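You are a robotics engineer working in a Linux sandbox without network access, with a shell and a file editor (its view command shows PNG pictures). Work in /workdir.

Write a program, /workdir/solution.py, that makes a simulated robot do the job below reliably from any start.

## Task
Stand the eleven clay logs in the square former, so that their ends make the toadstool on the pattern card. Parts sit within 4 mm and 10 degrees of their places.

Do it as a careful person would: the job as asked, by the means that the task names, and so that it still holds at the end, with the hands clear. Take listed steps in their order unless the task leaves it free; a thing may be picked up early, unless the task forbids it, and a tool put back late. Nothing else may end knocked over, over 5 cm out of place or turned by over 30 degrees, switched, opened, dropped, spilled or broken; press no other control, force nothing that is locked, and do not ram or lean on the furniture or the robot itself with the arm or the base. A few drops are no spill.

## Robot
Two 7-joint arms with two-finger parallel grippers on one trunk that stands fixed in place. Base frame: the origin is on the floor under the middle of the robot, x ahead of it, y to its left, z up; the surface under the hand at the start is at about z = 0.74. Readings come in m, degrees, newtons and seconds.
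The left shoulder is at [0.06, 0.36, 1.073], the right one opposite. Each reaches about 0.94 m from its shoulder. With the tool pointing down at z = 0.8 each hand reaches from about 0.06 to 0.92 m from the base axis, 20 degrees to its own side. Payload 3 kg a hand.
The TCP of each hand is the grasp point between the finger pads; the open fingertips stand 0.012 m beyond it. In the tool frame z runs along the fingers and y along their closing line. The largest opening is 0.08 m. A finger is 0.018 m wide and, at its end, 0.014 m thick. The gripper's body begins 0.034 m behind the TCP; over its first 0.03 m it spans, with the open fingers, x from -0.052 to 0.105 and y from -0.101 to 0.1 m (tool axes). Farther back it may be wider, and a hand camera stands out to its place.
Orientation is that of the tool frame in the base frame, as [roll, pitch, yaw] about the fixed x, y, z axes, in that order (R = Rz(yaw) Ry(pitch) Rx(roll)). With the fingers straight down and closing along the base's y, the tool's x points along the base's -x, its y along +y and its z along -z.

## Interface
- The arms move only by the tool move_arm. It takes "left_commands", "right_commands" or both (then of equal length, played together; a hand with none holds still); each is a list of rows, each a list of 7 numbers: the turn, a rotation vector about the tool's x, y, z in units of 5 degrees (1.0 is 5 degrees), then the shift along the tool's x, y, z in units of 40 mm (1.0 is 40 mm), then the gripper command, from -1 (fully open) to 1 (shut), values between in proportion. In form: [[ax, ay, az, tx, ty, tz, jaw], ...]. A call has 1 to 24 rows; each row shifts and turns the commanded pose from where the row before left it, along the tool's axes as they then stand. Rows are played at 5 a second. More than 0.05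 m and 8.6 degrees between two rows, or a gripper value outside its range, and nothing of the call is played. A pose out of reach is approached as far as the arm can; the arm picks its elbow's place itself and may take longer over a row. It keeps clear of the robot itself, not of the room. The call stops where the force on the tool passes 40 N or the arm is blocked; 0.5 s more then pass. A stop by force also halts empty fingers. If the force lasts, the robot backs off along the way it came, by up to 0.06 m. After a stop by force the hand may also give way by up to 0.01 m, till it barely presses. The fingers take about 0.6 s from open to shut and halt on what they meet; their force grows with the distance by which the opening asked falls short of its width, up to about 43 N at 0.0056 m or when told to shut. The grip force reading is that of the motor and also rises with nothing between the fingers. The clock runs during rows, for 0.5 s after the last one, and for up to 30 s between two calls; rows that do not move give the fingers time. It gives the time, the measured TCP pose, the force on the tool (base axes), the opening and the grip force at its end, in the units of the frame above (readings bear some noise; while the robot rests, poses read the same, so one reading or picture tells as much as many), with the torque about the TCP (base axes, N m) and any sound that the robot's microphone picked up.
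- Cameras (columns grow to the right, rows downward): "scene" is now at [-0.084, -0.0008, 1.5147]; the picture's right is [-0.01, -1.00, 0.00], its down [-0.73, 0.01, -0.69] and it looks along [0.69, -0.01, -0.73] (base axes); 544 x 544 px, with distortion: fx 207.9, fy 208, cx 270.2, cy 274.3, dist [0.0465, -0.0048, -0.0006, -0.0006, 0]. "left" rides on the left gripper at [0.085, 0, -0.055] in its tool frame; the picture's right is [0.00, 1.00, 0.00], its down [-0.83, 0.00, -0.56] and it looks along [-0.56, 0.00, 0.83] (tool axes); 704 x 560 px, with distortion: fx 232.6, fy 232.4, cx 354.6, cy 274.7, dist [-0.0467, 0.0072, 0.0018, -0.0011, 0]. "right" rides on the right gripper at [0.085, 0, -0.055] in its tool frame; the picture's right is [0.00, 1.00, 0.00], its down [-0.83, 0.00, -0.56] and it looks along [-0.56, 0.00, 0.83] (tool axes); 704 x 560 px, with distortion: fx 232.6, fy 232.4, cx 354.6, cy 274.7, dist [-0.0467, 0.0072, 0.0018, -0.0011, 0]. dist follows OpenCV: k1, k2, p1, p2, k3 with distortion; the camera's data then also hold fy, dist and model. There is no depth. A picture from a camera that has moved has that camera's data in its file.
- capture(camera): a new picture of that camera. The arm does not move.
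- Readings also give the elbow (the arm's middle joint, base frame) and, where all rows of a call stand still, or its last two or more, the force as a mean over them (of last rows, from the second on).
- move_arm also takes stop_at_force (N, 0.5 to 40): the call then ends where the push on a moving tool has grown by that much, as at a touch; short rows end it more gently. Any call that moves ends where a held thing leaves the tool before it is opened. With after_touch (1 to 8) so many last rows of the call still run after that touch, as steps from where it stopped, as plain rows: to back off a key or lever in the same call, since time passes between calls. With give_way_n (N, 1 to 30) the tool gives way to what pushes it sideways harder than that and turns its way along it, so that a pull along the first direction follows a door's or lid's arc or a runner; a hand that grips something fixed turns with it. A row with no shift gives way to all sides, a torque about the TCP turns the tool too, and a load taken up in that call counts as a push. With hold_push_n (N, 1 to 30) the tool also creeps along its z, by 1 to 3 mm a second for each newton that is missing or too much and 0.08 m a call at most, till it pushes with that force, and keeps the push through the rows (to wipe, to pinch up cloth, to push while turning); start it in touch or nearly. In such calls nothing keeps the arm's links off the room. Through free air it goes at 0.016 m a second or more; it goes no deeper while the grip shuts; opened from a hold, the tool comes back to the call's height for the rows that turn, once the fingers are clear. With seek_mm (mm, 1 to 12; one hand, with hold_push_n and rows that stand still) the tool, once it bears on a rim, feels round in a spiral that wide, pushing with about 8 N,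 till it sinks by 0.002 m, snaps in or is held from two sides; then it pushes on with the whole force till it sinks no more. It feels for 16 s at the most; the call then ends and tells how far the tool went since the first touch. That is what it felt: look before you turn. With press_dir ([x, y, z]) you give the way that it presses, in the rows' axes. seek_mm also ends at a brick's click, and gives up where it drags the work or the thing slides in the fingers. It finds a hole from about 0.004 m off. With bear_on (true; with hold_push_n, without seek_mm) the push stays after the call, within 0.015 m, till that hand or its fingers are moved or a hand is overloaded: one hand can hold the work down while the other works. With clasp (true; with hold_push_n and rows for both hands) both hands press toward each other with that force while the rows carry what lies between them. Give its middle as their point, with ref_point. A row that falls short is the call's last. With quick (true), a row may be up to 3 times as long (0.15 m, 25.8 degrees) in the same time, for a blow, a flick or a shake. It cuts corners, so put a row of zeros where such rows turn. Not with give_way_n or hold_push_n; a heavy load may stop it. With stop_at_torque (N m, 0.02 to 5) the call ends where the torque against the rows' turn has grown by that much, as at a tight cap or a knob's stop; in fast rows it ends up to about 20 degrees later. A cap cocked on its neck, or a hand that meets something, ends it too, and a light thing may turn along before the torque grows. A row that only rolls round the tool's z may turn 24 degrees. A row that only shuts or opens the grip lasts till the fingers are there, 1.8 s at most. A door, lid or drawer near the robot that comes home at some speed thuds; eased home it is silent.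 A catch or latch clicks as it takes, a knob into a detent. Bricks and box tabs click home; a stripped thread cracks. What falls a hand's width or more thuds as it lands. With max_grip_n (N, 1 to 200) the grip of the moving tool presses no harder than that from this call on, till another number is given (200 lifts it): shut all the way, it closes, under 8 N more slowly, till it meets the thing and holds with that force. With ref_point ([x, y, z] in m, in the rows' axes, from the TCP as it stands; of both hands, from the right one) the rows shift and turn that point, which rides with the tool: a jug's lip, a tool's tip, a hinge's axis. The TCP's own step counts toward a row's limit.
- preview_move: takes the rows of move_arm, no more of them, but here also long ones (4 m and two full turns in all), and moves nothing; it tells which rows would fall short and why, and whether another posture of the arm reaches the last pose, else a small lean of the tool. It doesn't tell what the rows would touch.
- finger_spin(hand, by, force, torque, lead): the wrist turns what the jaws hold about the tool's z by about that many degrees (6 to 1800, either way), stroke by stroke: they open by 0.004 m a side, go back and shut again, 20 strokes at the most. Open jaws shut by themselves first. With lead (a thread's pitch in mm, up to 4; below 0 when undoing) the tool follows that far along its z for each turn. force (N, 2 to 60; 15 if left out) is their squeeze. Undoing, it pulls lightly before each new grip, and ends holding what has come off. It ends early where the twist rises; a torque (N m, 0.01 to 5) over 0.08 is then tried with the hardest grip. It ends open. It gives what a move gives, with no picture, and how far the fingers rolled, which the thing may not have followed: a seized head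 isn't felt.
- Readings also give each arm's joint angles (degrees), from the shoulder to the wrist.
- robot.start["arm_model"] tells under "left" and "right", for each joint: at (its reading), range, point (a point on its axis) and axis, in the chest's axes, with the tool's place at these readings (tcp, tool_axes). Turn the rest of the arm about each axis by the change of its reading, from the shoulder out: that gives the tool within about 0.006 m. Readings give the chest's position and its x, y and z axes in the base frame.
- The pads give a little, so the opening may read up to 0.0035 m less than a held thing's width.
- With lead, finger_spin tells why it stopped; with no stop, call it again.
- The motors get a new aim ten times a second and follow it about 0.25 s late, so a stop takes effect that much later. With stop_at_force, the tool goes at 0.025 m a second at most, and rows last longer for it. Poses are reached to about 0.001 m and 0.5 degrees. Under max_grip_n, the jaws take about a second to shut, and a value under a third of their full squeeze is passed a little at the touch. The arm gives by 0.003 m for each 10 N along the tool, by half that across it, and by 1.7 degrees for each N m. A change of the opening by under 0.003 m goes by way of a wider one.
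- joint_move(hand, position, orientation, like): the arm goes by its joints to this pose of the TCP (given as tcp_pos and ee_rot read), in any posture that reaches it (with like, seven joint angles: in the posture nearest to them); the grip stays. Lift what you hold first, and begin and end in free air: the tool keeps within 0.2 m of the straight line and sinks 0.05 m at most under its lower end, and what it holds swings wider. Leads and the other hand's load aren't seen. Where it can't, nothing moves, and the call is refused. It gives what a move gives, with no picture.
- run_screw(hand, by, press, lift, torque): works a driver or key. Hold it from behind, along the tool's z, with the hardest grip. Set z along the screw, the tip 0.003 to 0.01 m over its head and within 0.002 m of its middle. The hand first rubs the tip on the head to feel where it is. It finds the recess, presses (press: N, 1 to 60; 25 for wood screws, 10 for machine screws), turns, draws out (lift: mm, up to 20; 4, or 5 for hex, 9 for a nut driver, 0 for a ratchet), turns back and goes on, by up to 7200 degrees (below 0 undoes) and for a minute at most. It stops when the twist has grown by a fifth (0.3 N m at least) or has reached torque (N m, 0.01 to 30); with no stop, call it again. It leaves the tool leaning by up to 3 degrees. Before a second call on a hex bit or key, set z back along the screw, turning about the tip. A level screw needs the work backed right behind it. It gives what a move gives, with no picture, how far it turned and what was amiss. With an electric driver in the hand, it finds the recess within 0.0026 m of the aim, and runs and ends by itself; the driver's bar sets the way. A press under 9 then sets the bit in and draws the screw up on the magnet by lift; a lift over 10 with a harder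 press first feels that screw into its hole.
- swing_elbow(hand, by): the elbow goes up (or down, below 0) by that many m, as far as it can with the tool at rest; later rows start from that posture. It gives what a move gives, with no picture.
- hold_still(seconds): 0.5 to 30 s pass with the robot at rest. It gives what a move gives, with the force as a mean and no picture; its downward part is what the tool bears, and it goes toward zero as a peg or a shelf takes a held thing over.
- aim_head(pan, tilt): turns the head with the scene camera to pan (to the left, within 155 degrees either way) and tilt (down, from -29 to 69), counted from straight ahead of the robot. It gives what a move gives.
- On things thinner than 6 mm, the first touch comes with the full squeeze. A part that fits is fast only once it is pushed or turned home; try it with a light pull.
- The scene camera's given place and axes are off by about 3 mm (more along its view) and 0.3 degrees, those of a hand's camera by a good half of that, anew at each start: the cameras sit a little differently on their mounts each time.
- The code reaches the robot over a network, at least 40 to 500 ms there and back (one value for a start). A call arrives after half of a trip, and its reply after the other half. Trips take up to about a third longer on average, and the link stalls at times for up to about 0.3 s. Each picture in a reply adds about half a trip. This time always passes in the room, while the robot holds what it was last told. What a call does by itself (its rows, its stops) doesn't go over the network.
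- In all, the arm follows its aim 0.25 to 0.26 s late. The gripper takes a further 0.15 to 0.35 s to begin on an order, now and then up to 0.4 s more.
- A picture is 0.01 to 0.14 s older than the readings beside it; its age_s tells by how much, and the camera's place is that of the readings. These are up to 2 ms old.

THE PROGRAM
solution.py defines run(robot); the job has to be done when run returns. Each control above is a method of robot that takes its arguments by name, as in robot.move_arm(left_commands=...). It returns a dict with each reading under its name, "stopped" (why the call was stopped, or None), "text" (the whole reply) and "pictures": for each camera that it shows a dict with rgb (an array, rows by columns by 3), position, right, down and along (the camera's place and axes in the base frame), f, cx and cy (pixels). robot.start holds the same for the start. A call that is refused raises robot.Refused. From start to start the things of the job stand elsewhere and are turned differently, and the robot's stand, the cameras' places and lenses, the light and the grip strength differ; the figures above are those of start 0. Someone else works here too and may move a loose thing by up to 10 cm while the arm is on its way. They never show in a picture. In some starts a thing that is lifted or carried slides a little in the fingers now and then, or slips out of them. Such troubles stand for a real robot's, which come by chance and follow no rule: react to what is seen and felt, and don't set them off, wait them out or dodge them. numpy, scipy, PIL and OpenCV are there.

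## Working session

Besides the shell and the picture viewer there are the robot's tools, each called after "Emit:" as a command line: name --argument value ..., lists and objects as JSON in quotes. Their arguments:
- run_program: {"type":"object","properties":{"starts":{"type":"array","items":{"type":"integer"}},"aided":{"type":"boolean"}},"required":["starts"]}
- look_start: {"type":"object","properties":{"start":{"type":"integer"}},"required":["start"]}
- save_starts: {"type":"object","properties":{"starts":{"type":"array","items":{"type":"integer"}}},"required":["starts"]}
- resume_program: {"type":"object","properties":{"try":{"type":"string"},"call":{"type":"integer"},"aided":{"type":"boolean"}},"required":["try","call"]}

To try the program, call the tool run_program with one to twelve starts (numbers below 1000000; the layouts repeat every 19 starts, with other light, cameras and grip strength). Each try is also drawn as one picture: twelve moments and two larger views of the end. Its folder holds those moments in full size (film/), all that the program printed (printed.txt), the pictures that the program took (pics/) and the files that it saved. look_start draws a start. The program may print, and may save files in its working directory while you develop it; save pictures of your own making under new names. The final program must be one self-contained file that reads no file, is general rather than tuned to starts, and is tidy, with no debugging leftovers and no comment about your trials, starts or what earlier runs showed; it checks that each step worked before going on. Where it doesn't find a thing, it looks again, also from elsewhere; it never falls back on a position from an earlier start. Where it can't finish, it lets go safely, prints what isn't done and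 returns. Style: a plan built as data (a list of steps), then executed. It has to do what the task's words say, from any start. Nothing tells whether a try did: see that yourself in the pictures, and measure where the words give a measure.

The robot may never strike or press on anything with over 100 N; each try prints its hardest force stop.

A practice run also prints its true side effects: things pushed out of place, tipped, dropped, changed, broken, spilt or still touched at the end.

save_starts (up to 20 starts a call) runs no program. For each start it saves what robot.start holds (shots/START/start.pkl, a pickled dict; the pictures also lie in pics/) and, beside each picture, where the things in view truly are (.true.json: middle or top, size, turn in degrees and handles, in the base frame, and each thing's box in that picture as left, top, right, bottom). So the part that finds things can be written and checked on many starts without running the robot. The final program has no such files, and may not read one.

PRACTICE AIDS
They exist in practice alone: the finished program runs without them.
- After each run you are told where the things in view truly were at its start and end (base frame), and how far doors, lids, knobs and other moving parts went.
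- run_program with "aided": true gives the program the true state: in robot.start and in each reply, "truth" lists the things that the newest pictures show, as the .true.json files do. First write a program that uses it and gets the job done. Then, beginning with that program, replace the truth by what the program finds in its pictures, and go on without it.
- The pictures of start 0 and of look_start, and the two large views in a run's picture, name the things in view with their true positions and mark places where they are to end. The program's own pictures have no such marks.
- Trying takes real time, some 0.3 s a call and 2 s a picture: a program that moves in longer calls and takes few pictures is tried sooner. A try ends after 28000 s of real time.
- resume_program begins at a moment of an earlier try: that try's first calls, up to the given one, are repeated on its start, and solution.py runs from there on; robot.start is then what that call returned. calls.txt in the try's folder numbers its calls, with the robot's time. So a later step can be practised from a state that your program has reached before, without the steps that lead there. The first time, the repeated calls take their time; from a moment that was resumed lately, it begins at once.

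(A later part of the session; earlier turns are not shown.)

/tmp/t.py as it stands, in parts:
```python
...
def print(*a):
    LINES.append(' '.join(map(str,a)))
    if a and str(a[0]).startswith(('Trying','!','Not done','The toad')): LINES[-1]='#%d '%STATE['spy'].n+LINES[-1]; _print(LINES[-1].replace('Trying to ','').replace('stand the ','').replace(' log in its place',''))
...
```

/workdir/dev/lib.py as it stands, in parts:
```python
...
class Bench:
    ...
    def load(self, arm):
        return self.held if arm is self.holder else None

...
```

```bash
cd /workdir; cat src/70_job.py
```

```text
# ---------------------------------------------------------------- what is known, and how it is found out

FOUND, SURE = 0.45, 0.65  # the share of a thing's edges that the pictures bear out
NOTHING = 1 * MM  # an opening of shut fingers with nothing between them

# Where the right hand looks from (x, y, z, heading, pitch); the left hand mirrors it. Each round looks from elsewhere.
LOOKOUTS = [
    [(0.52, -0.33, 1.0, 0, 0), (0.58, -0.19, 0.94, -40, -15), (0.64, -0.10, 0.93, 60, -20), (0.56, -0.08, 0.96, 5, 10)],
    [(0.46, -0.25, 0.97, -30, -20), (0.44, -0.08, 0.96, 30, -20), (0.62, -0.02, 0.96, -20, -10), (0.64, -0.24, 0.97, 15, -15)],
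]
PARKED = (0.57, -0.55, 1.02, 0, 0)


class Trouble(Exception):
    """A step did not work, and is to be planned again from what is known now."""


def lookout(arm, x, y, z, heading, pitch):
    return tool_pose((x, -arm.side * y, z), -arm.side * heading * DEG, pitch * DEG)


class Bench:
    """The things on the table, as far as the hands' cameras have shown them."""

    def __init__(self, robot):
        self.arms = [Arm(robot, hand) for hand in HANDS]
        self.rounds = itertools.cycle(LOOKOUTS)
        self.card = self.block = self.furniture = self.former = self.busy = self.holder = self.held = None
        self.logs, self.lost, self.hemmed_in = {}, {}, set()
        self.facing_chosen = False

    def home(self, name, offset=(0, 0), height=FLOOR):
        return self.former.pose @ flat_pose(*(SHAPES[name].home + offset), height, 0)

    def floor_under(self, point):
        return TABLE + FLOOR * (np.abs(apply(inverse(self.former.pose), point)[:2]).max() < OUTER)

    def over_former(self, log):
        return self.floor_under(middle_of(log)) > TABLE

    def in_former(self):
        return [name for name, log in self.logs.items() if self.over_former(log)]

    def packed(self, log):
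        return stands(log) and self.over_former(log)

    def near_home(self, name, shift, rotation):
        return name in self.logs and not apart(self.home(name), self.logs[name].pose, shift, rotation)

    def in_cell(self, name):
        return self.near_home(name, 6 * MM, 15 * DEG) and self.logs[name].pose[2, 3] < TABLE + FLOOR + 2.5 * MM

    def strays(self):
        return [name for name in self.logs if name in (*self.in_former(), *self.hemmed_in) and not self.in_cell(name)]

    def things(self):
        return [thing for thing in (self.former, self.held, *self.logs.values()) if thing]

    def room(self, without=None):
        return Room(self.furniture, [self.former] + [log for name, log in self.logs.items() if name != without])

    def in_the_open(self, points):
        """Which points of the table are neither behind the card nor at the pin block, whose wood is as brown as clay."""
        def local(thing):
            return (points - thing.pose[:2, 3]) @ thing.pose[:2, :2]

        behind, aside = np.moveaxis(local(self.card), -1, 0)
        off_block = not self.block or (np.abs(local(self.block)) - BLOCK_HALF).max(-1) > 10 * MM
        return off_block & (behind < np.where(np.abs(aside) < CARD_WIDTH / 2, 0, 0.1))

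    def forget(self, name):
        if name in self.logs:
            self.lost[name] = self.logs.pop(name)

    # Moving the hands

    def move(self, arm, *poses, **options):
        reached = arm.move(*poses, **options)
        if "left the tool" in str(arm.stopped):
            arm.move(arm.aim, rest=15)  # the fingers take this long to shut
        if self.held and self.holder.opening < NOTHING:
            log, self.held = self.held, None
            self.lost[log.shape.name] = Thing(log.shape, self.holder.pose @ log.pose)
            raise Trouble(f"the {log.shape.name} log slipped out of the fingers")
        return reached

    def load(self, arm):
        return self.held if arm is self.holder else None

    def open_unless_holding(self, arm):
        if not self.load(arm):
            arm.asked_opening = MAX_OPENING

    def go_to(self, arm, goal):
        way = free_way(arm, arm.aim, goal, self.room(), self.load(arm)) if self.former else [goal]
        return self.move(arm, *way, rest=3)

    def park(self, arm):
        goal = lookout(arm, *PARKED)
        self.go_to(arm, goal)
        if apart(arm.pose, goal, 50 * MM, math.inf):
            raise Trouble(f"the {arm.hand} hand did not get out of the way")
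        if arm.twist > 30 * DEG:
            arm.untwist()

    def use(self, arm):
        """Only one arm is over the table at a time."""
        for other in self.arms:
            if other is not arm and self.busy in (other, None):
                self.park(other)
        self.busy = arm
        if arm.twist > 100 * DEG and not self.held:
            self.park(arm)

    def travel(self, arm, goal):
        self.use(arm)
        arrived = self.go_to(arm, goal)
        if not arrived and not arm.stopped:
            self.park(arm)
            arrived = self.go_to(arm, goal)
        if not arrived:
            raise Trouble(f"the {arm.hand} hand did not arrive")

    # Looking

    def look_from(self, arm, pose):
        self.use(arm)
        self.open_unless_holding(arm)
        self.go_to(arm, pose)
        return arm.look()

    def look_around(self):
        arms, places = sorted(self.arms, key=lambda arm: arm is not self.busy), next(self.rounds)
        return [self.look_from(arm, lookout(arm, *place)) for arm in arms for place in places]

    def look_at(self, spot):
        """Close views of a spot on the table from several sides; what is known there is measured again."""
        point, room = np.r_[spot[:2], TABLE + 25 * MM], self.room()
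        options = [(arm, viewpoints(arm, point, room)) for arm in self.arms]
        arm, poses = max(options, key=lambda pair: np.std([pose[:2, 3] for pose in pair[1]] or [0], axis=0).sum()
                         + 0.01 * (pair[0] is self.busy) + 0.05 * pair[0].side * spot[1])
        views = [self.look_from(arm, pose) for pose in poses]
        self.review(views)
        return views

    def survey(self):
        views = self.look_around()
        evidence = Evidence(views, WORKSPACE, 4 * MM)
        card_match, card_poses = evidence.search(card_probes(), angles(13, 2, -12))[0]
        if card_match < 0.6:
            raise Trouble("the pattern card is not to be seen")
        self.card = Thing(CARD, card_poses[0])
        block_match, block_poses = evidence.search(block_probes(), angles(180, 10))[0]
        block, former = Thing(BLOCK, block_poses[0]), self.search_former(views, WORKSPACE)
        fit([self.card, block], views, (), (12, 8, 5, 3))
        fit([former], views, (), (5, 3, 1.5), calibrate=True)
        if former.score < 0.35:
            raise Trouble("the former is not to be seen")
        self.former, self.block = former, block if block_match > 0.45 else None
        self.furniture = furniture(self.card, self.block)
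        for names in (["yellow", "brown", "cream", "dark green", "light green"], list(SHAPES)):
            self.logs = find_standing(names, views, [former], self.in_the_open)
            fit(self.things(), views, (), (6, 4, 2.5, 1.5), calibrate=True)
        for name, shape in SHAPES.items():
            if name not in self.logs or self.logs[name].score < 0.35:
                self.logs[name] = Thing(shape, former.pose)
            if self.logs[name].score < SURE:
                self.forget(name)

    def search_former(self, views, area, facing=0.0):
        places = Evidence(views, area, 4 * MM).search(former_probes(), facing + angles(45, 6, -45), 3, self.in_the_open)
        return best_former([poses[0] for _, poses in places], views, [self.held] if self.held else [], (14, 8, 5, 3))

    def check_former(self, views):
        """Measure the former again, and look for it if it is gone; the logs in it go along.

        One side of a wall is easily taken for the other, so it counts as moved only where that fits clearly better.
        """
        before, stayed = self.former.pose, Thing(FORMER, self.former.pose)
        fit([stayed], views, self.things(), (2.5, 1.5), SEATED)
        aside = [before @ flat_pose(*step, 0, 0) for step in square(3 * MM) if len(views) > 1]
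        moved = best_former([before, *aside], views, self.things(), (7, 4, 2.5))
        if max(stayed.score, moved.score) < FOUND:
            around = before[:2, 3] + np.array([(-0.2, -0.2), (0.2, 0.2)])
            moved = max(moved, self.search_former(views, around, yaw_of(before)), key=lambda thing: thing.score)
        found = moved if moved.score > stayed.score + 0.1 else stayed
        left_the_spot = found.score < 0.35
        if left_the_spot:
            found = self.search_former(self.look_around(), WORKSPACE, yaw_of(before))
            if found.score < 0.35:
                raise Trouble("the former is not to be seen")
        inside = [log for log in (*self.logs.values(), *self.lost.values()) if self.over_former(log)]
        for log in inside:
            log.pose = found.pose @ inverse(before) @ log.pose
        self.former = found
        if left_the_spot or apart(before, found.pose, 6 * MM, 6 * DEG):
            self.facing_chosen &= bool(inside)
            raise Trouble("the former has been moved")

    def measure(self, log, views, closely):
        """The log as the views show it, about where it was; closely, or when in doubt, with other guesses too."""
        others = self.things() + [other for other in self.lost.values() if self.packed(other)]
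        if self.packed(log):
            steps = [*stacked(square(2.2 * MM), 0), *(UP * rise * MM for rise in (0, 4, 8, 13, 22) if len(views) > 1)]
            method, guesses = best_packed, [shifted(self.home(log.shape.name), step) for step in steps]
        elif len(views) == 1 or abs(log.shape.lowest(log.pose) - self.floor_under(middle_of(log))) < 0.01 * MM:
            method, guesses = best_fit, [log.pose @ flat_pose(0, 0, 0, yaw) for yaw in angles(360, 30, 30) if stands(log)]
        else:
            method, guesses = partial(best_fit, doubt=LOOSE), []
        found = method(log.shape, [log.pose], views, others)
        if guesses and (closely or found.score < SURE):
            other = method(log.shape, guesses, views, others)
            found = other if other.score > found.score + 0.03 else found
        return found

    def review(self, views, closely=None):
        """Measure again what the views show well, and forget the logs that are not where they were.

        One view cannot tell for sure which way round a log stands that has been moved.
        """
        def shown(thing):
            near = [view for view in views if np.linalg.norm(view.eye - thing.pose[:3, 3]) < 0.3]
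            return sum(share_seen(view, thing, self.things()) for view in near) > 0.3

        if shown(self.former) and (len(views) > 1 or closely in self.in_former()):
            self.check_former(views)
        for name, log in list(self.logs.items()):
            if name == closely or shown(log) and (len(views) > 1 or not self.over_former(log)):
                found = self.measure(log, views, name == closely)
                if found.score < FOUND or (len(views) == 1 and apart(log.pose, found.pose, 6 * MM, 10 * DEG)):
                    self.forget(name)
                else:
                    self.logs[name] = found

    def identify(self, colour, spot, views):
        """Tells whether a lost log of this colour is at the spot, in whatever way it has come to lie."""
        lost = [log for log in self.lost.values() if log.shape.colour == colour and len(views) > 1]
        fits = [self.measure(log, views, True) for log in lost
                if self.packed(log) and np.linalg.norm(log.pose[:2, 3] - spot[:2]) < FLANGE]
        if lost and all(log.score < SURE for log in fits):
            hull = Hull(colour, spot, views, self.things())
            floor = self.floor_under(hull.middle)
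            fits += [fit_anyhow(log.shape, log.pose, hull, floor, views, self.things()) for log in lost if hull.strength > 0.15]
        if all(log.score <= FOUND for log in fits):
            return False
        log = max(fits, key=lambda log: log.score)
        self.logs[log.shape.name] = log
        del self.lost[log.shape.name]
        if log.shape.flip is not None and stands(log) and not self.near_home(log.shape.name, RIM - FLOOR, 15 * DEG):
            self.tell_ends(log)
        return True

    def tell_ends(self, log):
        """Which end is up, where both are almost alike, shows only in close views from straight above."""
        def score(pose):
            trials = [log.moved(pose) for _ in views]
            for trial, view in zip(trials, views):
                fit([trial], [view], self.things(), (7, 4, 2.5, 1.5, 1.5), SCALED)
            return sum(trial.score for trial in trials)

        options = [(arm, overheads(arm, log.pose[:3, 3] + UP * 0.125, self.room())) for arm in self.arms]
        arm, poses = max(options, key=lambda pair: (len(pair[1]), pair[0] is self.busy))
        views = [self.look_from(arm, pose) for pose in poses]
        log.pose = max(log.pose, log.shape.other_way_up(log.pose), key=score)

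    def patches(self, colour, views, last):
        """Spots where the views show the colour and no known log explains it, the likeliest first."""
        def allowed(points):
            unexplained = [np.linalg.norm(points - middle_of(log)[:2], axis=-1) > 20 * MM
                           for log in self.logs.values() if log.shape.colour == colour]
            return np.all([self.in_the_open(points), np.abs(points[..., 1] - self.card.pose[1, 3]) < 0.47, *unexplained], axis=0)

        evidence, spots = Evidence(views, WORKSPACE, 4 * MM), []
        places = [(match, poses[0][:2, 3]) for height in (8 * MM, 24 * MM)
                  for match, poses in evidence.search(patch_probes(colour, height), [0], 5, allowed) if match > 0.25]
        for _, spot in sorted(places, key=lambda place: 2 * np.linalg.norm(place[1] - last) - place[0]):
            if all(np.linalg.norm(spot - other) > 30 * MM for other in spots):
                spots.append(spot)
        return spots[:3]

    def find_lost(self):
        """Look for a lost log where it was last, then around there, then all over the table."""
        name, log = next(iter(self.lost.items()))
        colour, last = log.shape.colour, self.former.pose[:2, 3] if self.over_former(log) else middle_of(log)[:2]
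        views = self.look_at(last)
        if self.identify(colour, last, views):
            return
        for look in (lambda: views, self.look_around):
            if any(self.identify(colour, spot, self.look_at(spot)) for spot in self.patches(colour, look(), last)):
                return
        raise Trouble(f"the {name} log is not to be seen")

    def check_held(self, view):
        """Measure the log in the fingers, where it may have slid or swung. Tells whether it has not swung."""
        def best(swings, doubt):
            pads = pose_of(position=UP * PAD_END)
            trials = [self.held.moved(shifted(pads @ pose_of(turn((0, swing, 0))) @ inverse(pads) @ self.held.pose,
                                              -view.tool[2, :3] * slide * MM)) for swing in swings for slide in (0, 2, 4, 6)]
            for trial in trials:
                fit([trial], [view], self.things(), (4, 2.5, 1.5), doubt)
            return max(trials, key=lambda trial: trial.score)

        straight, swung = best([0], IN_FINGERS), best([-3 * DEG, 3 * DEG], SWUNG)
        found = swung if swung.score > straight.score + 0.05 else straight
        self.held = found if found.score > FOUND else self.held.moved(self.held.pose)
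        return lean_of(inverse(straight.pose) @ found.pose) < 2 * DEG
```

```bash
cd /workdir; cat src/60_plan.py; cat src/10_head.py
```

```text
# ---------------------------------------------------------------- choosing grips and ways

GRIP_DEPTH = 7 * MM
LOG_TOPS = FLOOR + LOG_HEIGHT
CARRY = TABLE + LOG_TOPS + LOG_HEIGHT + FINGERTIP + 6 * MM
PITCHES = np.radians([0, -7, 7, -14, 14, -22, 22, -30, 30, -38, -45])
RELAY_COST = 9


def hand_boxes(opening):
    """The hand as boxes in the tool frame: their middles and their half sizes."""
    half = opening / MM / 2
    fingers = np.array([[(-9, half, -4), (9, half + 15, 12)], [(-10, half + 3, -14), (10, half + 23, -4)],
                        [(-11, half + 6, -34), (11, half + 31, -14)]])
    body = [[(-35, -102, -110), (35, 102, -34)], [(-53, -30, -110), (60, 30, -34)], [(60, -30, -110), (100, 30, -52)],
            [(60, -30, -110), (107, 30, -60)], [(-70, -70, -300), (70, 70, -110)]]
    boxes = np.concatenate([fingers, fingers * (1, -1, 1), body]) * MM
    return boxes.mean(1), np.ptp(boxes, axis=1) / 2


def hand_depth(downs, opening):
    """How far the hand reaches beyond its grasp point in each of these directions of the tool frame."""
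    middles, halves = hand_boxes(opening)
    return (downs @ middles.T + np.abs(downs) @ halves.T).max(-1)


def furniture(card, block):
    """Points on the tall things: the card with its stand, the pin block with its pins, and the card behind that."""
    across, up = np.meshgrid(np.linspace(-0.5, 0.5, 36) * CARD_WIDTH, np.linspace(0, CARD_LENGTH, 26))
    face = on_card(across.ravel(), up.ravel())
    sides = face[np.abs(face[:, 1]) > CARD_WIDTH / 2 - 1 * MM]
    stand = np.vstack([face] + [sides + (back, 0, 0) for back in np.arange(0.015, 0.19, 0.015)])
    clouds = [apply(card.pose, stand)]
    if block:
        pins = stacked(band(square(1) * (0.056, 0.008), -1 * MM, 1, 8 * MM), *np.linspace(0, PIN_HEIGHT, 11))
        aside = np.sign(block.pose[1, 3] - card.pose[1, 3]) * (CARD_WIDTH / 2 - 0.07)
        clouds += [apply(block.pose, np.vstack([BLOCK.skin, pins])), face + (card.pose[0, 3], block.pose[1, 3] + aside, TABLE)]
    return np.vstack(clouds)


class Room:
    """What a hand has to keep clear of, as points, each with a berth of its own."""

    def __init__(self, fixed, things):
        self.points = np.vstack([fixed] + [apply(thing.pose, thing.shape.skin) for thing in things])
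        self.berths = np.where(np.arange(len(self.points)) < len(fixed), 5 * MM, 0)

    def clearance(self, arm, pose, opening):
        middles, halves = hand_boxes(opening)
        points = apply(inverse(pose), self.points)
        near = (np.abs(points[:, :2]) < 0.125).all(1) & (points[:, 2] < 0.03)
        gaps = (np.abs(points[near, None] - middles) - halves).max(2).min(1) - self.berths[near]
        wrist = arm.wrist(pose)
        at_wrist = min(np.linalg.norm(self.points - wrist, axis=1).min(), wrist[2] - TABLE) - WRIST_RADIUS
        return min(gaps.min(initial=1), at_wrist, pose[2, 3] - hand_depth(-pose[2, :3], opening) - TABLE + 3 * MM)


@dataclass(eq=False)
class Hold:
    """A way for an arm to hold a log: the tool's pose in the log's frame, and the width between the pads."""
    tool: np.ndarray
    width: float
    cost: float
    firm: bool = False
    arm: Arm = None


@dataclass(eq=False)
class Shift:
    """A move on the table: the hold, the way the log is put down, the way it comes to rest, and the holds for then."""
    hold: Hold
    put: np.ndarray
    rest: np.ndarray
    then: list


def for_arms(holds, arms):
    return [replace(hold, arm=arm) for hold in holds for arm in arms]


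def pinch(outline, angle, low, high):
    """What pads that close along this angle take of an outline, between two distances to the left of its origin.

    Gives the middle along the closing line, the width, and the angle of friction that the grip needs.
    """
    ring = np.linspace(outline, np.roll(outline, -1, 0), 150).reshape(-1, 2)
    along, left = (ring @ turn(UP * angle)[:2, :2]).T
    inside, wider = (np.abs(left - (low + high) / 2) < (high - low) / 2 + extra for extra in (0, 1.5 * MM))
    if not inside.any():
        return 0.0, 0.0, math.inf
    ends = np.array([along[inside].min(), along[inside].max()])
    slope = np.abs(ends - (along[wider].min(), along[wider].max())).max() / (1.5 * MM)
    one, other = (left[inside & (np.abs(along - end) < 0.15 * MM)] for end in ends)
    return ends.mean(), np.ptp(ends), math.atan(slope) + math.atan2(np.abs(one[:, None] - other).min(), np.ptp(ends))


def upright_holds(shape):
    """Holds from above on a standing log: the flat grips, and less sure ones that only friction keeps."""
    def at(angle, left):
        return pinch(shape.outline, angle, left - PAD_HALF, left + PAD_HALF)

    grips = [(angle * DEG, (np.array(point) * MM - shape.home) @ level((angle + 90) * DEG)[:2], rank * 1.5, True)
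             for rank, (angle, *point) in enumerate(GRIPS[shape.name])]
    for angle in angles(180, 12):
        cost, left = min((at(angle, left)[2] / (5 * DEG) + abs(left) / (6 * MM), left) for left in np.arange(-15, 16, 3) * MM)
        if cost < 4.5:
            grips.append((angle, left, 4 + cost, False))
    holds = []
    for angle, left, cost, firm in grips:
        middle, width, _ = at(angle, left)
        tip = turn(UP * angle) @ (middle, left, LOG_HEIGHT - GRIP_DEPTH)
        for heading, pitch in itertools.product((angle - 90 * DEG, angle + 90 * DEG), PITCHES):
            centring = firm * level(heading) * math.sin(pitch) * 10 * MM  # a leaning pad touches with its lower corner
            holds.append(Hold(tool_pose(tip + centring, heading, pitch) @ pose_of(position=-UP * FINGERTIP), width,
                              cost + abs(pitch) / (8 * DEG), firm))
    return holds


def both_ways(pad, closing, fingers, width, cost):
    """The two holds that have the middle of their pads here, with the camera on either side."""
    return [Hold(pose_of(np.c_[np.cross(axis, fingers), axis, fingers], pad - fingers * (FINGERTIP - PAD_END)), width, cost)
            for axis in (closing, -closing)]


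def holds_across(shape):
    """Holds from the side, near an end of the log and with the hand leaning towards that end."""
    holds = []
    for angle in np.r_[angles(360, 15), facings(shape.outline) + math.pi / 2]:
        closing, inward = level(angle), level(angle + math.pi / 2)
        depths = shape.outline @ inward[:2]
        for depth in np.arange(depths.max() - 2 * MM, depths.min() + 6 * MM, -2.5 * MM):
            middle, width, friction = pinch(shape.outline, angle, depth - 23 * MM, depth - 3 * MM)
            for lean, end in itertools.product(np.radians([0, 16, 32, 38, 45, 52, 58]), (1, -1)) if friction < 28 * DEG else ():
                pad = (closing * middle + inward * (depth - PAD_END * (math.cos(lean) + math.sin(lean)))
                       + UP * (LOG_HEIGHT / 2 + end * (LOG_HEIGHT / 2 - GRIP_DEPTH)))
                holds += both_ways(pad, closing, inward * math.cos(lean) - UP * end * math.sin(lean), width,
                                   (friction / (8 * DEG)) ** 2 + (depths.max() - depth) / (8 * MM))
    return holds


def holds_by_ends(shape):
    holds, face = [], band(shape.outline, 0.5 * MM, 1, 1 * MM)
    for angle, back, left in itertools.product(angles(360, 10), np.array([0, 4, 7, 10, 13]) * MM, np.array([-6, 0, 6]) * MM):
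        covered = (np.abs(face @ turn(UP * angle)[:2, :2] - (-back, left)) < PAD_HALF).all(1).sum()
        if covered > 27:
            holds += both_ways(turn(UP * angle) @ (-back, left, LOG_HEIGHT / 2), UP, level(angle), LOG_HEIGHT, 90 / covered)
    return holds


class Turning:
    """How to stand up a log that has fallen over, by putting it down turned and taking it anew."""

    def __init__(self, shape, arms):
        self.shape, self.arms, self.holds = shape, arms, holds_across(shape) + holds_by_ends(shape)
        poses, ends, falls = map(np.array, zip(*shape.rests))
        self.efforts = self.effort(poses)
        to_go = np.where(np.arange(len(poses)) == 0, 0, math.inf)
        for _ in range(5):
            ahead = self.efforts + falls / (4 * MM) + np.max([np.roll(to_go[ends], by) for by in (-1, 0, 1)], axis=0)
            ahead[:, 0] = self.efforts[:, 0]
            self.best_put, self.onward = ahead.argmin(1), ahead.min(1) + [hold.cost for hold in self.holds]
            to_go[1:] = RELAY_COST + (self.efforts[:, 1:] + self.onward[:, None]).min(0)

    def effort(self, poses):
        """For each hold and each pose of the log over a floor at height 0: how hard it is to have the hand there."""
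        rows = []
        for hold in self.holds:
            tools = poses[:, 2] @ hold.tool
            clear = tools[:, 3] - hand_depth(-tools[:, :3], hold.width + 14 * MM) > 1.5 * MM
            lean = np.arccos(-tools[:, 2].clip(-1, 1))
            rows.append(np.where(clear & (lean < 62 * DEG), 2 * (lean / (45 * DEG)) ** 2 + 8 * np.abs(tools[:, 1]), math.inf))
        return np.array(rows)

    def shifts(self, pose):
        """The moves that can be made with the log at this pose, each with its cost up to the standing log."""
        costs, followers = self.effort(raised(pose, -TABLE)[None])[:, 0] + self.onward, cache(self.followers)
        for index in np.flatnonzero(costs < math.inf):
            put, end, _ = self.shape.rests[self.best_put[index]]
            for hold in for_arms([self.holds[index]], self.arms):
                yield costs[index], Shift(hold, put, self.shape.rests[end][0], followers(end))

    def followers(self, rest):
        costs = self.efforts[:, rest] + self.onward
        best = np.argsort(costs)[:6] if rest else []
        return for_arms([replace(self.holds[index], cost=costs[index] - costs.min()) for index in best], self.arms)


def rough_shifts(log, former, arms):
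    """Moves with a hold from above at any heading, in which the log turns as it likes: they only get it out of a corner."""
    put = log.shape.set_down(log.pose[:3, :3])
    for heading, pitch, depth in itertools.product(angles(360, 15), PITCHES[::2], (GRIP_DEPTH, 2 * GRIP_DEPTH)):
        tip = inverse(log.pose) @ tool_pose(top_of(log) - UP * depth, heading, pitch)
        along, across, beyond = apply(inverse(tip), log.shape.skin).T
        tool, width = tip @ pose_of(position=(0, (across.min() + across.max()) / 2, -FINGERTIP)), np.ptp(across)
        met = across[(np.abs(along) < PAD_HALF) & (beyond < -MM)]
        walls = apply(inverse(log.pose @ tool) @ former.pose, FORMER.skin)
        walls = (np.abs(walls) < (PAD_HALF, width / 2 + 7 * MM, FINGERTIP)).all(1)
        if len(met) and np.ptp(met) > np.ptp(across[np.abs(along) < PAD_HALF]) - 2 * MM and not walls.any():
            for hold in for_arms([Hold(tool, width, 0)], arms):
                yield 80 + abs(pitch) / (8 * DEG) - depth / (2 * MM), Shift(hold, put, put, [])


def touches(log, arms):
    """Ways to put the lowest edge of shut fingertips on the top of a lying log, each with its cost."""
    for heading, pitch in itertools.product(angles(360, 15), PITCHES):
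        tool = tool_pose(top_of(log), heading, pitch) @ pose_of(position=(-np.sign(pitch) * PAD_HALF, 0, -FINGERTIP))
        for hold in for_arms([Hold(inverse(log.pose) @ tool, 0, 0)], arms):
            yield abs(pitch) / (8 * DEG), hold


def shoves(log, former, way, arms):
    """Ways for shut fingertips on the former's floor to shove a lying log this way, against the wall: hold, start and end."""
    wall = former.pose[:3, 3] + way * INNER + UP * (FLOOR + 2 * MM + FINGERTIP)
    aside = np.cross(way, UP)
    wall += aside * ((middle_of(log) - wall) @ aside).clip(-12 * MM, 12 * MM)
    skin = apply(log.pose, log.shape.skin) - wall
    reach = (skin[np.abs(skin @ aside) < 16 * MM] @ -way).max(initial=LOG_HEIGHT)
    for heading, arm in itertools.product(math.atan2(way[1], way[0]) + angles(360, 180), arms):
        yield Hold(np.eye(4), 0, 0, arm=arm), [tool_pose(wall - way * (PAD_HALF + back), heading)
                                               for back in (reach + 2.5 * MM, LOG_HEIGHT - 6 * MM)]


def cost_at(hold, log_pose, room):
    """What it costs to use the hold on a log at this pose, and the opening that the fingers have room for there."""
    tool = log_pose @ hold.tool
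    strain = max(hold.arm.strain(raised(tool, by)) for by in (0, 70 * MM))
    if strain < math.inf:
        for cost, gap, margin in ((0, 7 * MM, 4 * MM), (0.7, 4 * MM, 2.5 * MM), (2.5, 2.5 * MM, 1.2 * MM)):
            opening = min(hold.width + 2 * gap, MAX_OPENING)
            if room.clearance(hold.arm, tool, opening) > margin:
                return strain + cost, opening
    return math.inf, 0.0


def cost_along(hold, log_poses, room):
    return max(cost_at(hold, pose, room)[0] for pose in log_poses)


def free_way(arm, start, goal, room, load=None):
    """Poses that lead to the goal: up, across and down, by a detour towards the robot where that is needed."""
    def over(pose, height, pull):
        inward = unit(np.array([0.4, 0.12 * arm.side, pose[2, 3]]) - pose[:3, 3])
        return shifted(raised(pose, max(height - pose[2, 3], 0)), inward * pull)

    def clearance(pose):
        return min(room.clearance(arm, pose, arm.asked_opening),
                   load.shape.gaps(pose @ load.pose, room.points).min() - 5 * MM if load else math.inf)

    def risk(way):
        return sum((arm.strain(pose) == math.inf) + 100 * max(3 * MM - clearance(pose), 0) / MM
                   for pose in arm.course(way[0], way[1:-1], 25 * MM)[1:-1])

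    detours = ((CARRY, 0), (CARRY, 0.04), (CARRY, 0.09), (CARRY + 0.04, 0.09), (CARRY + 0.09, 0.16))
    return cheapest(((0.1 * rank, [over(start, CARRY, 0), over(start, *detour), over(goal, *detour), over(goal, CARRY, 0), goal])
                     for rank, detour in enumerate(detours)), risk)[1]


def viewpoints(arm, point, room):
    """Up to four poses from which the hand's camera sees the point closely: a steep one, and others from well apart."""
    sight = apply(arm.mount.pose, UP * 0.16)
    poses = [tool_pose(point, heading, pitch) @ pose_of(position=-sight)
             for pitch in np.radians([-30, -15, 0]) for heading in angles(360, 20)]
    poses = [pose for pose in poses if arm.strain(pose) < 1.5 and room.clearance(arm, pose, MAX_OPENING) > 10 * MM]
    eyes, chosen = np.array([apply(pose, arm.mount.pose[:3, 3]) for pose in poses]), [0][:len(poses)]
    while len(chosen) < min(len(poses), 4):
        chosen.append(np.linalg.norm(eyes[:, None] - eyes[chosen], axis=2).min(1).argmax())
    return sorted((poses[index] for index in chosen), key=arm.heading)


def overheads(arm, point, room):
    """Up to three poses, turned well apart, that have the hand's camera at this point."""
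    poses = [tool_pose(point, heading) @ pose_of(position=-arm.mount.pose[:3, 3]) for heading in angles(360, 20)]
    poses = [pose for pose in poses if arm.strain(pose) < 1.5 and room.clearance(arm, pose, MAX_OPENING) > 5 * MM]
    return sorted(poses, key=arm.heading)[::max(len(poses) // 3, 1)][:3]
"""Stand eleven clay logs in the square former so that their ends show the toadstool.

Lengths are in metres and angles in radians unless a name says otherwise. A pose is a 4 x 4 matrix.
"""
import itertools
import math
from collections import Counter
from contextlib import suppress
from dataclasses import dataclass, replace
from functools import cache, cached_property, partial
from typing import Callable

import cv2
import numpy as np
from scipy import ndimage
from scipy.linalg import block_diag
from scipy.spatial import ConvexHull
from scipy.spatial.transform import Rotation

MM = 0.001
DEG = math.pi / 180
HANDS = ("left", "right")
UP = np.array([0.0, 0.0, 1.0])
TABLE = 0.74
MAX_OPENING, FINGERTIP, PAD_END, PAD_HALF = 80 * MM, 12 * MM, 9 * MM, 8.7 * MM

LOG_HEIGHT = 40 * MM
LOG_INSET = 0.5 * MM
LOG_TIP = 0.6 * MM
INNER, OUTER, FLANGE = 36 * MM, 42.2 * MM, 54.7 * MM
LEDGE, FLOOR, RIM, BEVEL = 9 * MM, 10 * MM, 32 * MM, 1.6 * MM
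CARD_WIDTH, CARD_LENGTH, CARD_LEAN = 0.42, 0.305, 30 * DEG
PRINT_SCALE, PRINT_MIDDLE = 3.11, (0.071, 0.134)
BLOCK_HALF, BLOCK_HEIGHT, PIN_HEIGHT = (0.075, 0.03), 0.028, 0.15

# The cells of the card: colour, and corners in mm (anticlockwise, the cap towards +y).
CELLS = {
    "yellow": ("yellow", [(-36, 36), (-36, 7), (-30, 20), (-19, 31), (-7, 36)]),
    "curved blue": ("blue", [(36, 36), (7, 36), (19, 31), (30, 20), (36, 7)]),
    "large red": ("red", [(-15, 7), (6, 7), (19, 31), (7, 36), (-7, 36), (-19, 31)]),
    "small red": ("red", [(-36, 7), (-15, 7), (-19, 31), (-30, 20)]),
    "medium red": ("red", [(6, 7), (36, 7), (30, 20), (19, 31)]),
    "brown": ("brown", [(-36, 7), (-9, -5), (6, -5), (36, 7)]),
    "small blue": ("blue", [(-36, -23), (-15, -23), (-9, -5), (-36, 7)]),
    "cream": ("cream", [(-15, -23), (7, -23), (6, -5), (-9, -5)]),
    "large blue": ("blue", [(7, -23), (36, -23), (36, 7), (6, -5)]),
    "dark green": ("dark green", [(-36, -36), (3, -36), (12, -23), (-36, -23)]),
    "light green": ("light green", [(3, -36), (36, -36), (36, -23), (12, -23)]),
}

# The white spots on the cap: middle and radius in mm.
SPOTS = {
    "large red": [(8, 28, 3), (-7, 26, 4.4), (0, 14, 3.2)],
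    "small red": [(-23.2, 15.6, 3.6)],
    "medium red": [(19, 20, 3.6), (28, 12, 2.4)],
}

# Where the pads sit flat on a log, the best way first: closing direction in degrees, and the point between them in mm.
GRIPS = {
    "yellow": [(135, -30.2, 30.4)],
    "curved blue": [(45, 30.2, 30.4)],
    "large red": [(0, 0, 28), (90, -1.7, 21.5), (152, -4.3, 23)],
    "small red": [(90, -21.5, 18.7), (155, -22.5, 13.7)],
    "medium red": [(90, 19.1, 18.8), (152, 24.4, 13.7), (45, 16.3, 15.5)],
    "brown": [(90, -1.5, 1)],
    "small blue": [(0, -22.6, -6), (66, -29.8, -10.6)],
    "cream": [(161.6, -2.9, -19.7), (90, -1.8, -14)],
    "large blue": [(0, 21, -10), (112, 30.3, -10.2)],
    "dark green": [(90, -14.7, -29.5)],
    "light green": [(90, 22, -29.5)],
}

# Colours as log(red / green) and log(blue / green), with the white of the palm as zero, and how far they may stray.
TINTS = {
    "yellow": (0.19, -1.06, 0.25), "blue": (-0.35, 0.17, 0.10), "red": (0.90, -0.11, 0.35),
    "brown": (0.32, -0.40, 0.11), "cream": (0.065, -0.185, 0.055), "dark green": (-0.53, -0.50, 0.17),
    "light green": (-0.30, -0.79, 0.18), "wood": (0.26, -0.39, 0.09), "grey": (0.0, -0.01, 0.055),
}
SHEEN = 0.78  # where clay mirrors a lamp, this share of its colour is left
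```

```bash
cd /workdir; ls runs | tail -8; grep -n -E "^#?1[45][0-9]|^#?16[0-5]" runs/053_start130/log.txt | head -5; grep -n "get out of the way" runs/053_start130/log.txt | head -2; cat dev/t_log.py
```

```text
051_start126
051_start127
052_start124
053_start128
053_start129
053_start130
053_start131
053_start132
68:#144 identify red [ 0.535 -0.222] 4 True 1s small red 0.79 centre [-0.3 -0.3  0.2] tilt 90 vs 90
70:#145 pick small red right rough cost 10.6 pitch -32 roll 0 w 16.4 closing [-1.  0.  0.] put lean 0 put pitch 58
73:#156 Trying to stand the small red log in its place: the right hand did not get out of the way.
74:#160 Trying to have no log in the fingers: the right hand did not get out of the way.
75:#164 Trying to have no log in the fingers: the right hand did not get out of the way.
73:#156 Trying to stand the small red log in its place: the right hand did not get out of the way.
74:#160 Trying to have no log in the fingers: the right hand did not get out of the way.

# ------------- development logging
import pickle, time, traceback, sys
CAP=800; LOG=[]; STATE={}; LINES=[]; _print=print
def print(*a):
    LINES.append(' '.join(map(str,a)))
    if a and str(a[0]).startswith(('Trying','!','Not done','The toad')): LINES[-1]='#%d '%STATE['spy'].n+LINES[-1]; _print(LINES[-1].replace('Trying to ','').replace('stand the ','').replace(' log in its place',''))
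def _true(t):
    if 'former' in t['name']: return flat_pose(*t['centre'][:2],TABLE,t['yaw']*DEG)
    s=SHAPES[t['name'][:-9]]; mid=(s.outline.max(0)+s.outline.min(0))/2
    return flat_pose(*t['centre'][:2],t['centre'][2]-0.02,t['yaw']*DEG)@flat_pose(-mid[0],-mid[1],0,0)
def _d(a,b,per=360):
    s,r=difference(a,b); s=s@a[:3,:3]; r=r@a[:3,:3]; r[2]=wrap(r[2],per*DEG)
    return '(%.1f %.1f %.1f|%.1f %.1f %.1f)'%(*(s*1e3),*(r/DEG))
class Spy:
    def __init__(s,robot): s.r=robot; s.start=robot.start; s.Refused=robot.Refused; s.n=0; s.truth={}
    def move_arm(s,**k):
        assert s.n<CAP,'cap'
        s.n+=1; r=s.r.move_arm(**k); h='left' if 'left_commands' in k else 'right'
        LOG.append(('move',s.n,h,r[h+'_tcp_pos'],r[h+'_ee_rot'],r[h+'_grip_width'],r[h+'_wrist_force'],r[h+'_torque'],r['stopped'],r['time'],r[h+'_joint angles']))
        snd=[l for l in r['text'].split('\n') if 'sound' in l or 'thud' in l]
        if r['stopped'] or snd: print('   #%d'%s.n,'STOP',str(r['stopped']).replace('the force on the tool changed by as much as was asked; the commanded pose now lies on the row\'s line, as far along as the tool got','touch'),r[h+'_tcp_pos'],r[h+'_wrist_force'],snd)
        return r
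    def capture(s,**k):
        s.n+=1; r=s.r.capture(**k); s.truth={t['name'].replace(' clay log',''):t for t in r.get('truth',[])}; return r
    def joint_move(s,**k):
        s.n+=1; r=s.r.joint_move(**k); h=k['hand']; print('   #%d joint_move'%s.n,h,[e[10] for e in LOG if e[0]=='move' and e[2]==h][-1],r[h+'_joint angles'],r[h+'_tcp_pos'],r['stopped']); return r
    def preview_move(s,**k):
        s.n+=1; r=s.r.preview_move(**k); print('   #%d preview'%s.n,len(list(k.values())[0]),r['text'][:400]); return r
def _wrap(cls,name,after=None,before=None):
    f=getattr(cls,name)
    def g(self,*a,**k):
        if before: before(self,*a,**k)
        r=f(self,*a,**k)
        if after: after(self,r,*a,**k)
        return r
    setattr(cls,name,g)
def _cmp(name,pose,per=360):
    t=STATE['spy'].truth.get(name)
    if not t: return ''
    if t['tilt']>8: return 'centre %s tilt %d vs %.0f'%(np.round((apply(pose,SHAPES[name].middle)-t['centre'])*1e3,1),t['tilt'],lean_of(pose)/DEG)
    return _d(_true(t),pose,per)+(' tilt%d'%t['tilt'] if t['tilt'] else '')
def _look(arm,view):
    job=STATE['job']; spy=STATE['spy']
    LOG.append(('look',spy.n,arm.hand,arm.pose,arm.opening,arm.mount.pose,arm.mount.stated,spy.truth,job.former and job.former.pose,job.held and (job.held.shape.name,job.held.pose),{n:l.pose for n,l in job.logs.items()},next(f.f_code.co_name for k in range(2,7) for f in [sys._getframe(k)] if f.f_code.co_name not in ('look_from','<listcomp>','g'))))
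N=lambda:'#%d'%STATE['spy'].n
_wrap(Arm,'look',_look)
_wrap(Job,'__init__',lambda job,r,*a: STATE.update(job=job))
_wrap(Job,'survey',lambda job,r,*a,**k: (LOG.append(('room',job.card.pose,job.furniture)),print(N(),'survey',[np.round(a.mount.pose[:3,3]*1e3,1).tolist() for a in job.arms],round(job.former.score,2),{n:round(float(l.score),2) for n,l in job.logs.items() if l.score<0.7},list(job.lost))))
def _pick0(job,name,shift):
    h=shift.hold; T=job.logs[name].pose@h.tool
    print(N(),'pick',name,h.arm.hand,'firm' if h.firm else 'rough','cost %.1f pitch %.0f roll %.0f'%(h.cost,math.asin(T[2,0])/DEG,math.asin(T[2,1])/DEG),'w %.1f'%(h.width*1e3),'closing',np.round(h.tool[:3,1],2),'put lean %.0f'%(lean_of(shift.put)/DEG),'put pitch %.0f'%(math.asin((shift.put@h.tool)[2,0])/DEG))
_wrap(Job,'pick',before=_pick0,after=lambda job,r,name,shift: print('   width %.1f'%(shift.hold.arm.opening*1e3),_d(inverse(shift.hold.tool),job.held.pose)))
_wrap(Job,'measure',lambda job,r,log,views,closely: (closely or r.score<0.6 or len(views)>1 and job.over_former(r)) and print('  ',N(),'measure',log.shape.name,len(views),'%.2f'%r.score,'err',_cmp(log.shape.name,r.pose),('at '+_d(job.home(log.shape.name),r.pose)) if job.over_former(r) else ''))
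_wrap(Job,'forget',before=lambda job,name: print('  ',N(),'forget',name,sys._getframe(2).f_code.co_name))
def _id0(job,*a): STATE['lost']=set(job.lost); STATE['t']=time.process_time()
_wrap(Job,'identify',lambda job,r,colour,spot,views: print(N(),'identify',colour,np.round(spot,3),len(views),r,'%.0fs'%(time.process_time()-STATE['t']),*['%s %.2f %s'%(n,job.logs[n].score,_cmp(n,job.logs[n].pose)) for n in STATE['lost']-set(job.lost)]),_id0)
_wrap(Job,'tell_ends',lambda job,r,log: print('! ends',log.shape.name,'lean %.0f'%(lean_of(log.pose)/DEG),'true tilt',STATE['spy'].truth.get(log.shape.name,{}).get('tilt')))
_wrap(Job,'press_home',before=lambda job,name: print('! press',name,_d(job.home(name),job.logs[name].pose)))
_wrap(Job,'draw',before=lambda job,name,hold,goal: print('! draw',name,job.logs[name].pose[:3,3].round(3),goal[:3,3].round(3)))
_wrap(Job,'tip_up',lambda job,r,name: print('! tip_up',name,r))
_wrap(Job,'blockers',lambda job,r,name: print('! blockers',name,r))
def _held0(job,view,*a): STATE['h0']=job.held.pose
_wrap(Job,'check_held',lambda job,r,view,*a: print('  ',N(),'held %.2f'%job.held.score,'' if r else 'SWUNG','change',_d(STATE['h0'],job.held.pose),'err',_cmp(job.held.shape.name,view.tool@job.held.pose),'at',_d(job.home(job.held.shape.name),view.tool@job.held.pose)),_held0)
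_wrap(Job,'check_former',lambda job,r,views: print('      former %.2f'%job.former.score,_cmp('square cane former',job.former.pose,90)))
def _after_set(job,r):
    T=STATE['spy'].truth
    print('      true:',*['%s %s%s'%(n[:7],_d(job.home(n),_true(T[n])).replace('.0','').replace(' 0 0','').replace('|0 0',''),'T%d'%T[n]['tilt'] if T[n]['tilt'] else '') for n,l in {**job.logs,**job.lost}.items() if job.over_former(l) and n in T])
_wrap(Job,'set_in',_after_set)
_run=run
def run(robot):
    spy=STATE['spy']=Spy(robot)
    if not all(h in robot.start.get('pictures',{}) for h in HANDS):
        caps=[robot.capture(camera=h) for h in HANDS]
        spy.start={**robot.start,**caps[1],'pictures':{h:c['pictures'][h] for h,c in zip(HANDS,caps)}}; LOG.append(('resumed',))
    try: _run(spy)
    except Exception: traceback.print_exc(file=sys.stdout)
    finally:
        pickle.dump(LOG,open('log.pkl','wb')); open('log.txt','w').write('\n'.join(LINES)+'\n')
```

```bash
cd /workdir; sed -n 55,80p runs/053_start130/log.txt | cut -c1-260; python - <<'E'
import pickle
L=pickle.load(open('runs/053_start130/log.pkl','rb'))
for e in L:
    if e[0]=='move' and 130<=e[1]<=166: print(e[1],e[2],e[3],e[4],e[5],e[8],e[10])
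E
python - <<'E'
import pickle
s=pickle.load(open('/workdir/shots/0/start.pkl','rb'))
print(s['arm_model']['right']['range'])
E
```

```text
      former 0.63 (0.4 -0.5 -0.0|0.0 0.0 -0.4)
   #122 measure brown 4 1.05 err (-0.4 -0.7 -0.0|0.2 -0.2 -0.1) at (0.4 -0.8 -0.0|0.2 -0.2 -0.7)
   #122 measure large red 4 1.09 err (-0.7 0.0 -0.2|0.1 -0.0 0.2) at (-1.6 0.6 -0.2|0.1 -0.0 0.5)
   #122 measure cream 4 0.95 err (-0.4 -0.4 -0.0|0.1 0.1 0.4) at (-0.4 -0.4 -0.0|0.1 0.1 1.8)
#122 identify red [ 0.562 -0.208] 4 True 1s small red 0.73 centre [-0.4  0.5 -0.2] tilt 90 vs 90
   #123 preview 7 every row is in reach
#123 pick small red right rough cost 0.7 pitch -19 roll 0 w 40.0 closing [0. 0. 1.] put lean 90 put pitch 44
   #126 measure small red 1 0.75 err centre [-0.   0.6 -0.2] tilt 90 vs 90 
   width 39.6 (-0.2 0.6 0.0|0.0 0.0 0.0)
   #131 held 0.91  change (-0.3 -0.4 0.1|-0.0 0.0 0.1) err centre [ 0.2 -0.  -0.3] tilt 90 vs 90 at (205.0 -136.2 51.3|88.8 22.9 -33.1)
   #133 STOP stopped in row 7 (right hand): touch [0.538, -0.2171, 0.7573] [0.5, 0.1, 0.1] []
   #135 forget small red let_go
      former 0.61 (0.5 -0.6 -0.0|0.0 -0.0 -0.2)
#144 identify red [ 0.535 -0.222] 4 True 1s small red 0.79 centre [-0.3 -0.3  0.2] tilt 90 vs 90
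   #145 preview 9 every row is in reach
#145 pick small red right rough cost 10.6 pitch -32 roll 0 w 16.4 closing [-1.  0.  0.] put lean 0 put pitch 58
   #148 measure small red 1 0.79 err centre [-0.1 -0.6  0.2] tilt 90 vs 90 
   width 16.5 (-0.0 -0.9 0.5|0.0 0.0 0.0)
#156 Trying to stand the small red log in its place: the right hand did not get out of the way.
#160 Trying to have no log in the fingers: the right hand did not get out of the way.
#164 Trying to have no log in the fingers: the right hand did not get out of the way.
#168 Trying to have no log in the fingers: the right hand did not get out of the way.
#172 Trying to have no log in the fingers: the right hand did not get out of the way.
#176 Trying to have no log in the fingers: the right hand did not get out of the way.
#180 Trying to have no log in the fingers: the right hand did not get out of the way.
#184 Trying to have no log in the fingers: the right hand did not get out of the way.
130 right [0.539, -0.2186, 0.808] [-180.0, -44.2, -120.1] 0.0396 None [18.0, 37.0, 7.5, 107.3, -28.4, 77.3, -17.5]
132 right [0.5379, -0.2179, 0.7602] [-180.0, -44.2, -120.1] 0.0396 None [18.5, 42.9, 6.8, 105.4, -29.4, 73.6, -15.6]
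133 right [0.538, -0.2171, 0.7573] [-180.0, -44.2, -120.1] 0.0396 stopped in row 7 (right hand): the force on the tool changed by as much as was asked; the commanded pose now lies on the row's line, as far along as the tool got [18.5, 43.3, 6.8, 105.1, -29.4, 73.5, -15.5]
134 right [0.538, -0.2171, 0.7573] [179.7, -43.8, -119.8] 0.0463 None [18.3, 43.1, 6.9, 105.4, -29.3, 73.1, -15.8]
135 right [0.5387, -0.2176, 0.809] [-179.8, -43.9, -120.0] 0.0463 None [18.1, 36.7, 7.5, 107.5, -28.4, 77.0, -17.4]
136 right [0.5359, -0.2158, 0.8476] [179.7, -7.2, 104.6] 0.0801 None [19.4, 14.7, -2.9, 137.8, 17.0, 28.0, 76.8]
137 right [0.5354, -0.2154, 0.8432] [179.9, -0.2, 80.1] 0.0801 None [29.1, 15.6, -11.4, 138.0, 7.1, 26.7, 111.6]
139 right [0.5676, -0.2226, 0.8343] [179.7, -29.9, -179.8] 0.0801 None [7.5, 32.3, 5.9, 107.6, 3.8, 69.5, 10.9]
141 right [0.5355, -0.2284, 0.8437] [-180.0, 0.0, -79.9] 0.0801 None [-6.0, 15.9, 20.0, 138.5, -11.8, 27.0, -76.3]
143 right [0.5417, -0.222, 0.8425] [-179.8, -0.1, 0.1] 0.0801 None [-19.3, 19.2, 32.9, 136.6, -21.6, 28.7, -148.8]
146 right [0.5316, -0.2113, 0.8479] [179.9, 23.9, -155.9] 0.0305 None [-2.6, 17.0, 27.5, 148.1, 43.6, -10.1, -46.5]
147 right [0.5279, -0.2072, 0.8119] [179.7, 32.0, 150.1] 0.0305 None [44.6, 34.5, -5.6, 126.8, 103.3, -27.4, -37.6]
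149 right [0.5273, -0.2096, 0.7596] [179.7, 32.0, 150.0] 0.0305 None [58.5, 43.4, -18.6, 129.4, 90.0, -18.1, -15.8]
150 right [0.5273, -0.2083, 0.7578] [179.8, 32.0, 150.1] 0.0305 None [59.7, 44.1, -19.6, 129.1, 90.7, -17.4, -15.8]
151 right [0.5272, -0.2082, 0.7585] [180.0, 31.7, 150.6] 0.0165 None [59.3, 43.8, -19.3, 128.9, 91.5, -17.4, -17.4]
152 right [0.5278, -0.2109, 0.8458] [179.5, 19.4, 137.6] 0.016 None [42.7, 33.9, -17.2, 108.9, 163.8, -32.5, -95.5]
153 right [0.5431, -0.225, 0.8383] [172.1, 11.3, 133.5] 0.016 None [18.6, 31.4, 3.3, 109.6, 160.9, -28.7, -97.1]
154 right [0.543, -0.2251, 0.8382] [172.1, 11.3, 133.5] 0.016 None [18.6, 31.5, 3.3, 109.6, 160.9, -28.7, -97.1]
155 right [0.5493, -0.2792, 0.8748] [173.3, 9.6, 141.5] 0.016 None [2.5, 27.4, 12.1, 110.0, 163.6, -32.8, -116.4]
156 right [0.5494, -0.279, 0.875] [173.3, 9.7, 141.5] 0.016 None [2.6, 27.4, 12.0, 110.1, 163.5, -32.8, -116.2]
157 right [0.5484, -0.2791, 0.8741] [172.9, 9.4, 140.9] 0.016 None [2.2, 27.3, 12.2, 110.3, 164.0, -32.4, -116.2]
158 right [0.5485, -0.2791, 0.874] [173.0, 9.4, 140.9] 0.016 None [2.2, 27.3, 12.2, 110.3, 164.0, -32.4, -116.2]
159 right [0.5474, -0.2885, 0.877] [173.0, 9.4, 141.9] 0.016 None [0.0, 26.7, 13.3, 110.9, 164.2, -32.5, -118.6]
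160 right [0.5475, -0.2884, 0.877] [173.0, 9.4, 141.9] 0.016 None [0.0, 26.7, 13.3, 110.9, 164.2, -32.4, -118.6]
161 right [0.5477, -0.2883, 0.8759] [172.9, 8.7, 141.4] 0.016 None [-0.7, 27.1, 13.8, 110.4, 164.9, -32.9, -119.0]
162 right [0.5476, -0.2883, 0.876] [172.9, 8.7, 141.4] 0.016 None [-0.7, 27.1, 13.7, 110.5, 164.8, -32.9, -119.0]
163 right [0.5465, -0.2996, 0.8795] [172.9, 8.7, 142.9] 0.016 None [-3.8, 26.5, 15.5, 111.0, 164.8, -33.0, -122.0]
164 right [0.5466, -0.2996, 0.8795] [172.9, 8.7, 142.9] 0.016 None [-3.8, 26.5, 15.4, 111.0, 164.8, -33.0, -122.0]
165 right [0.5459, -0.2997, 0.8789] [172.2, 8.2, 142.3] 0.016 None [-5.5, 26.5, 17.0, 111.4, 164.8, -32.7, -121.7]
166 right [0.5459, -0.2996, 0.8788] [172.3, 8.2, 142.3] 0.016 None [-5.4, 26.5, 16.9, 111.4, 164.8, -32.7, -121.7]
[[-164.0, 164.0], [-99.0, 99.0], [-164.0, 164.0], [6.0, 174.0], [-164.0, 164.0], [-33.0, 179.0], [-209.0, 119.0]]
```

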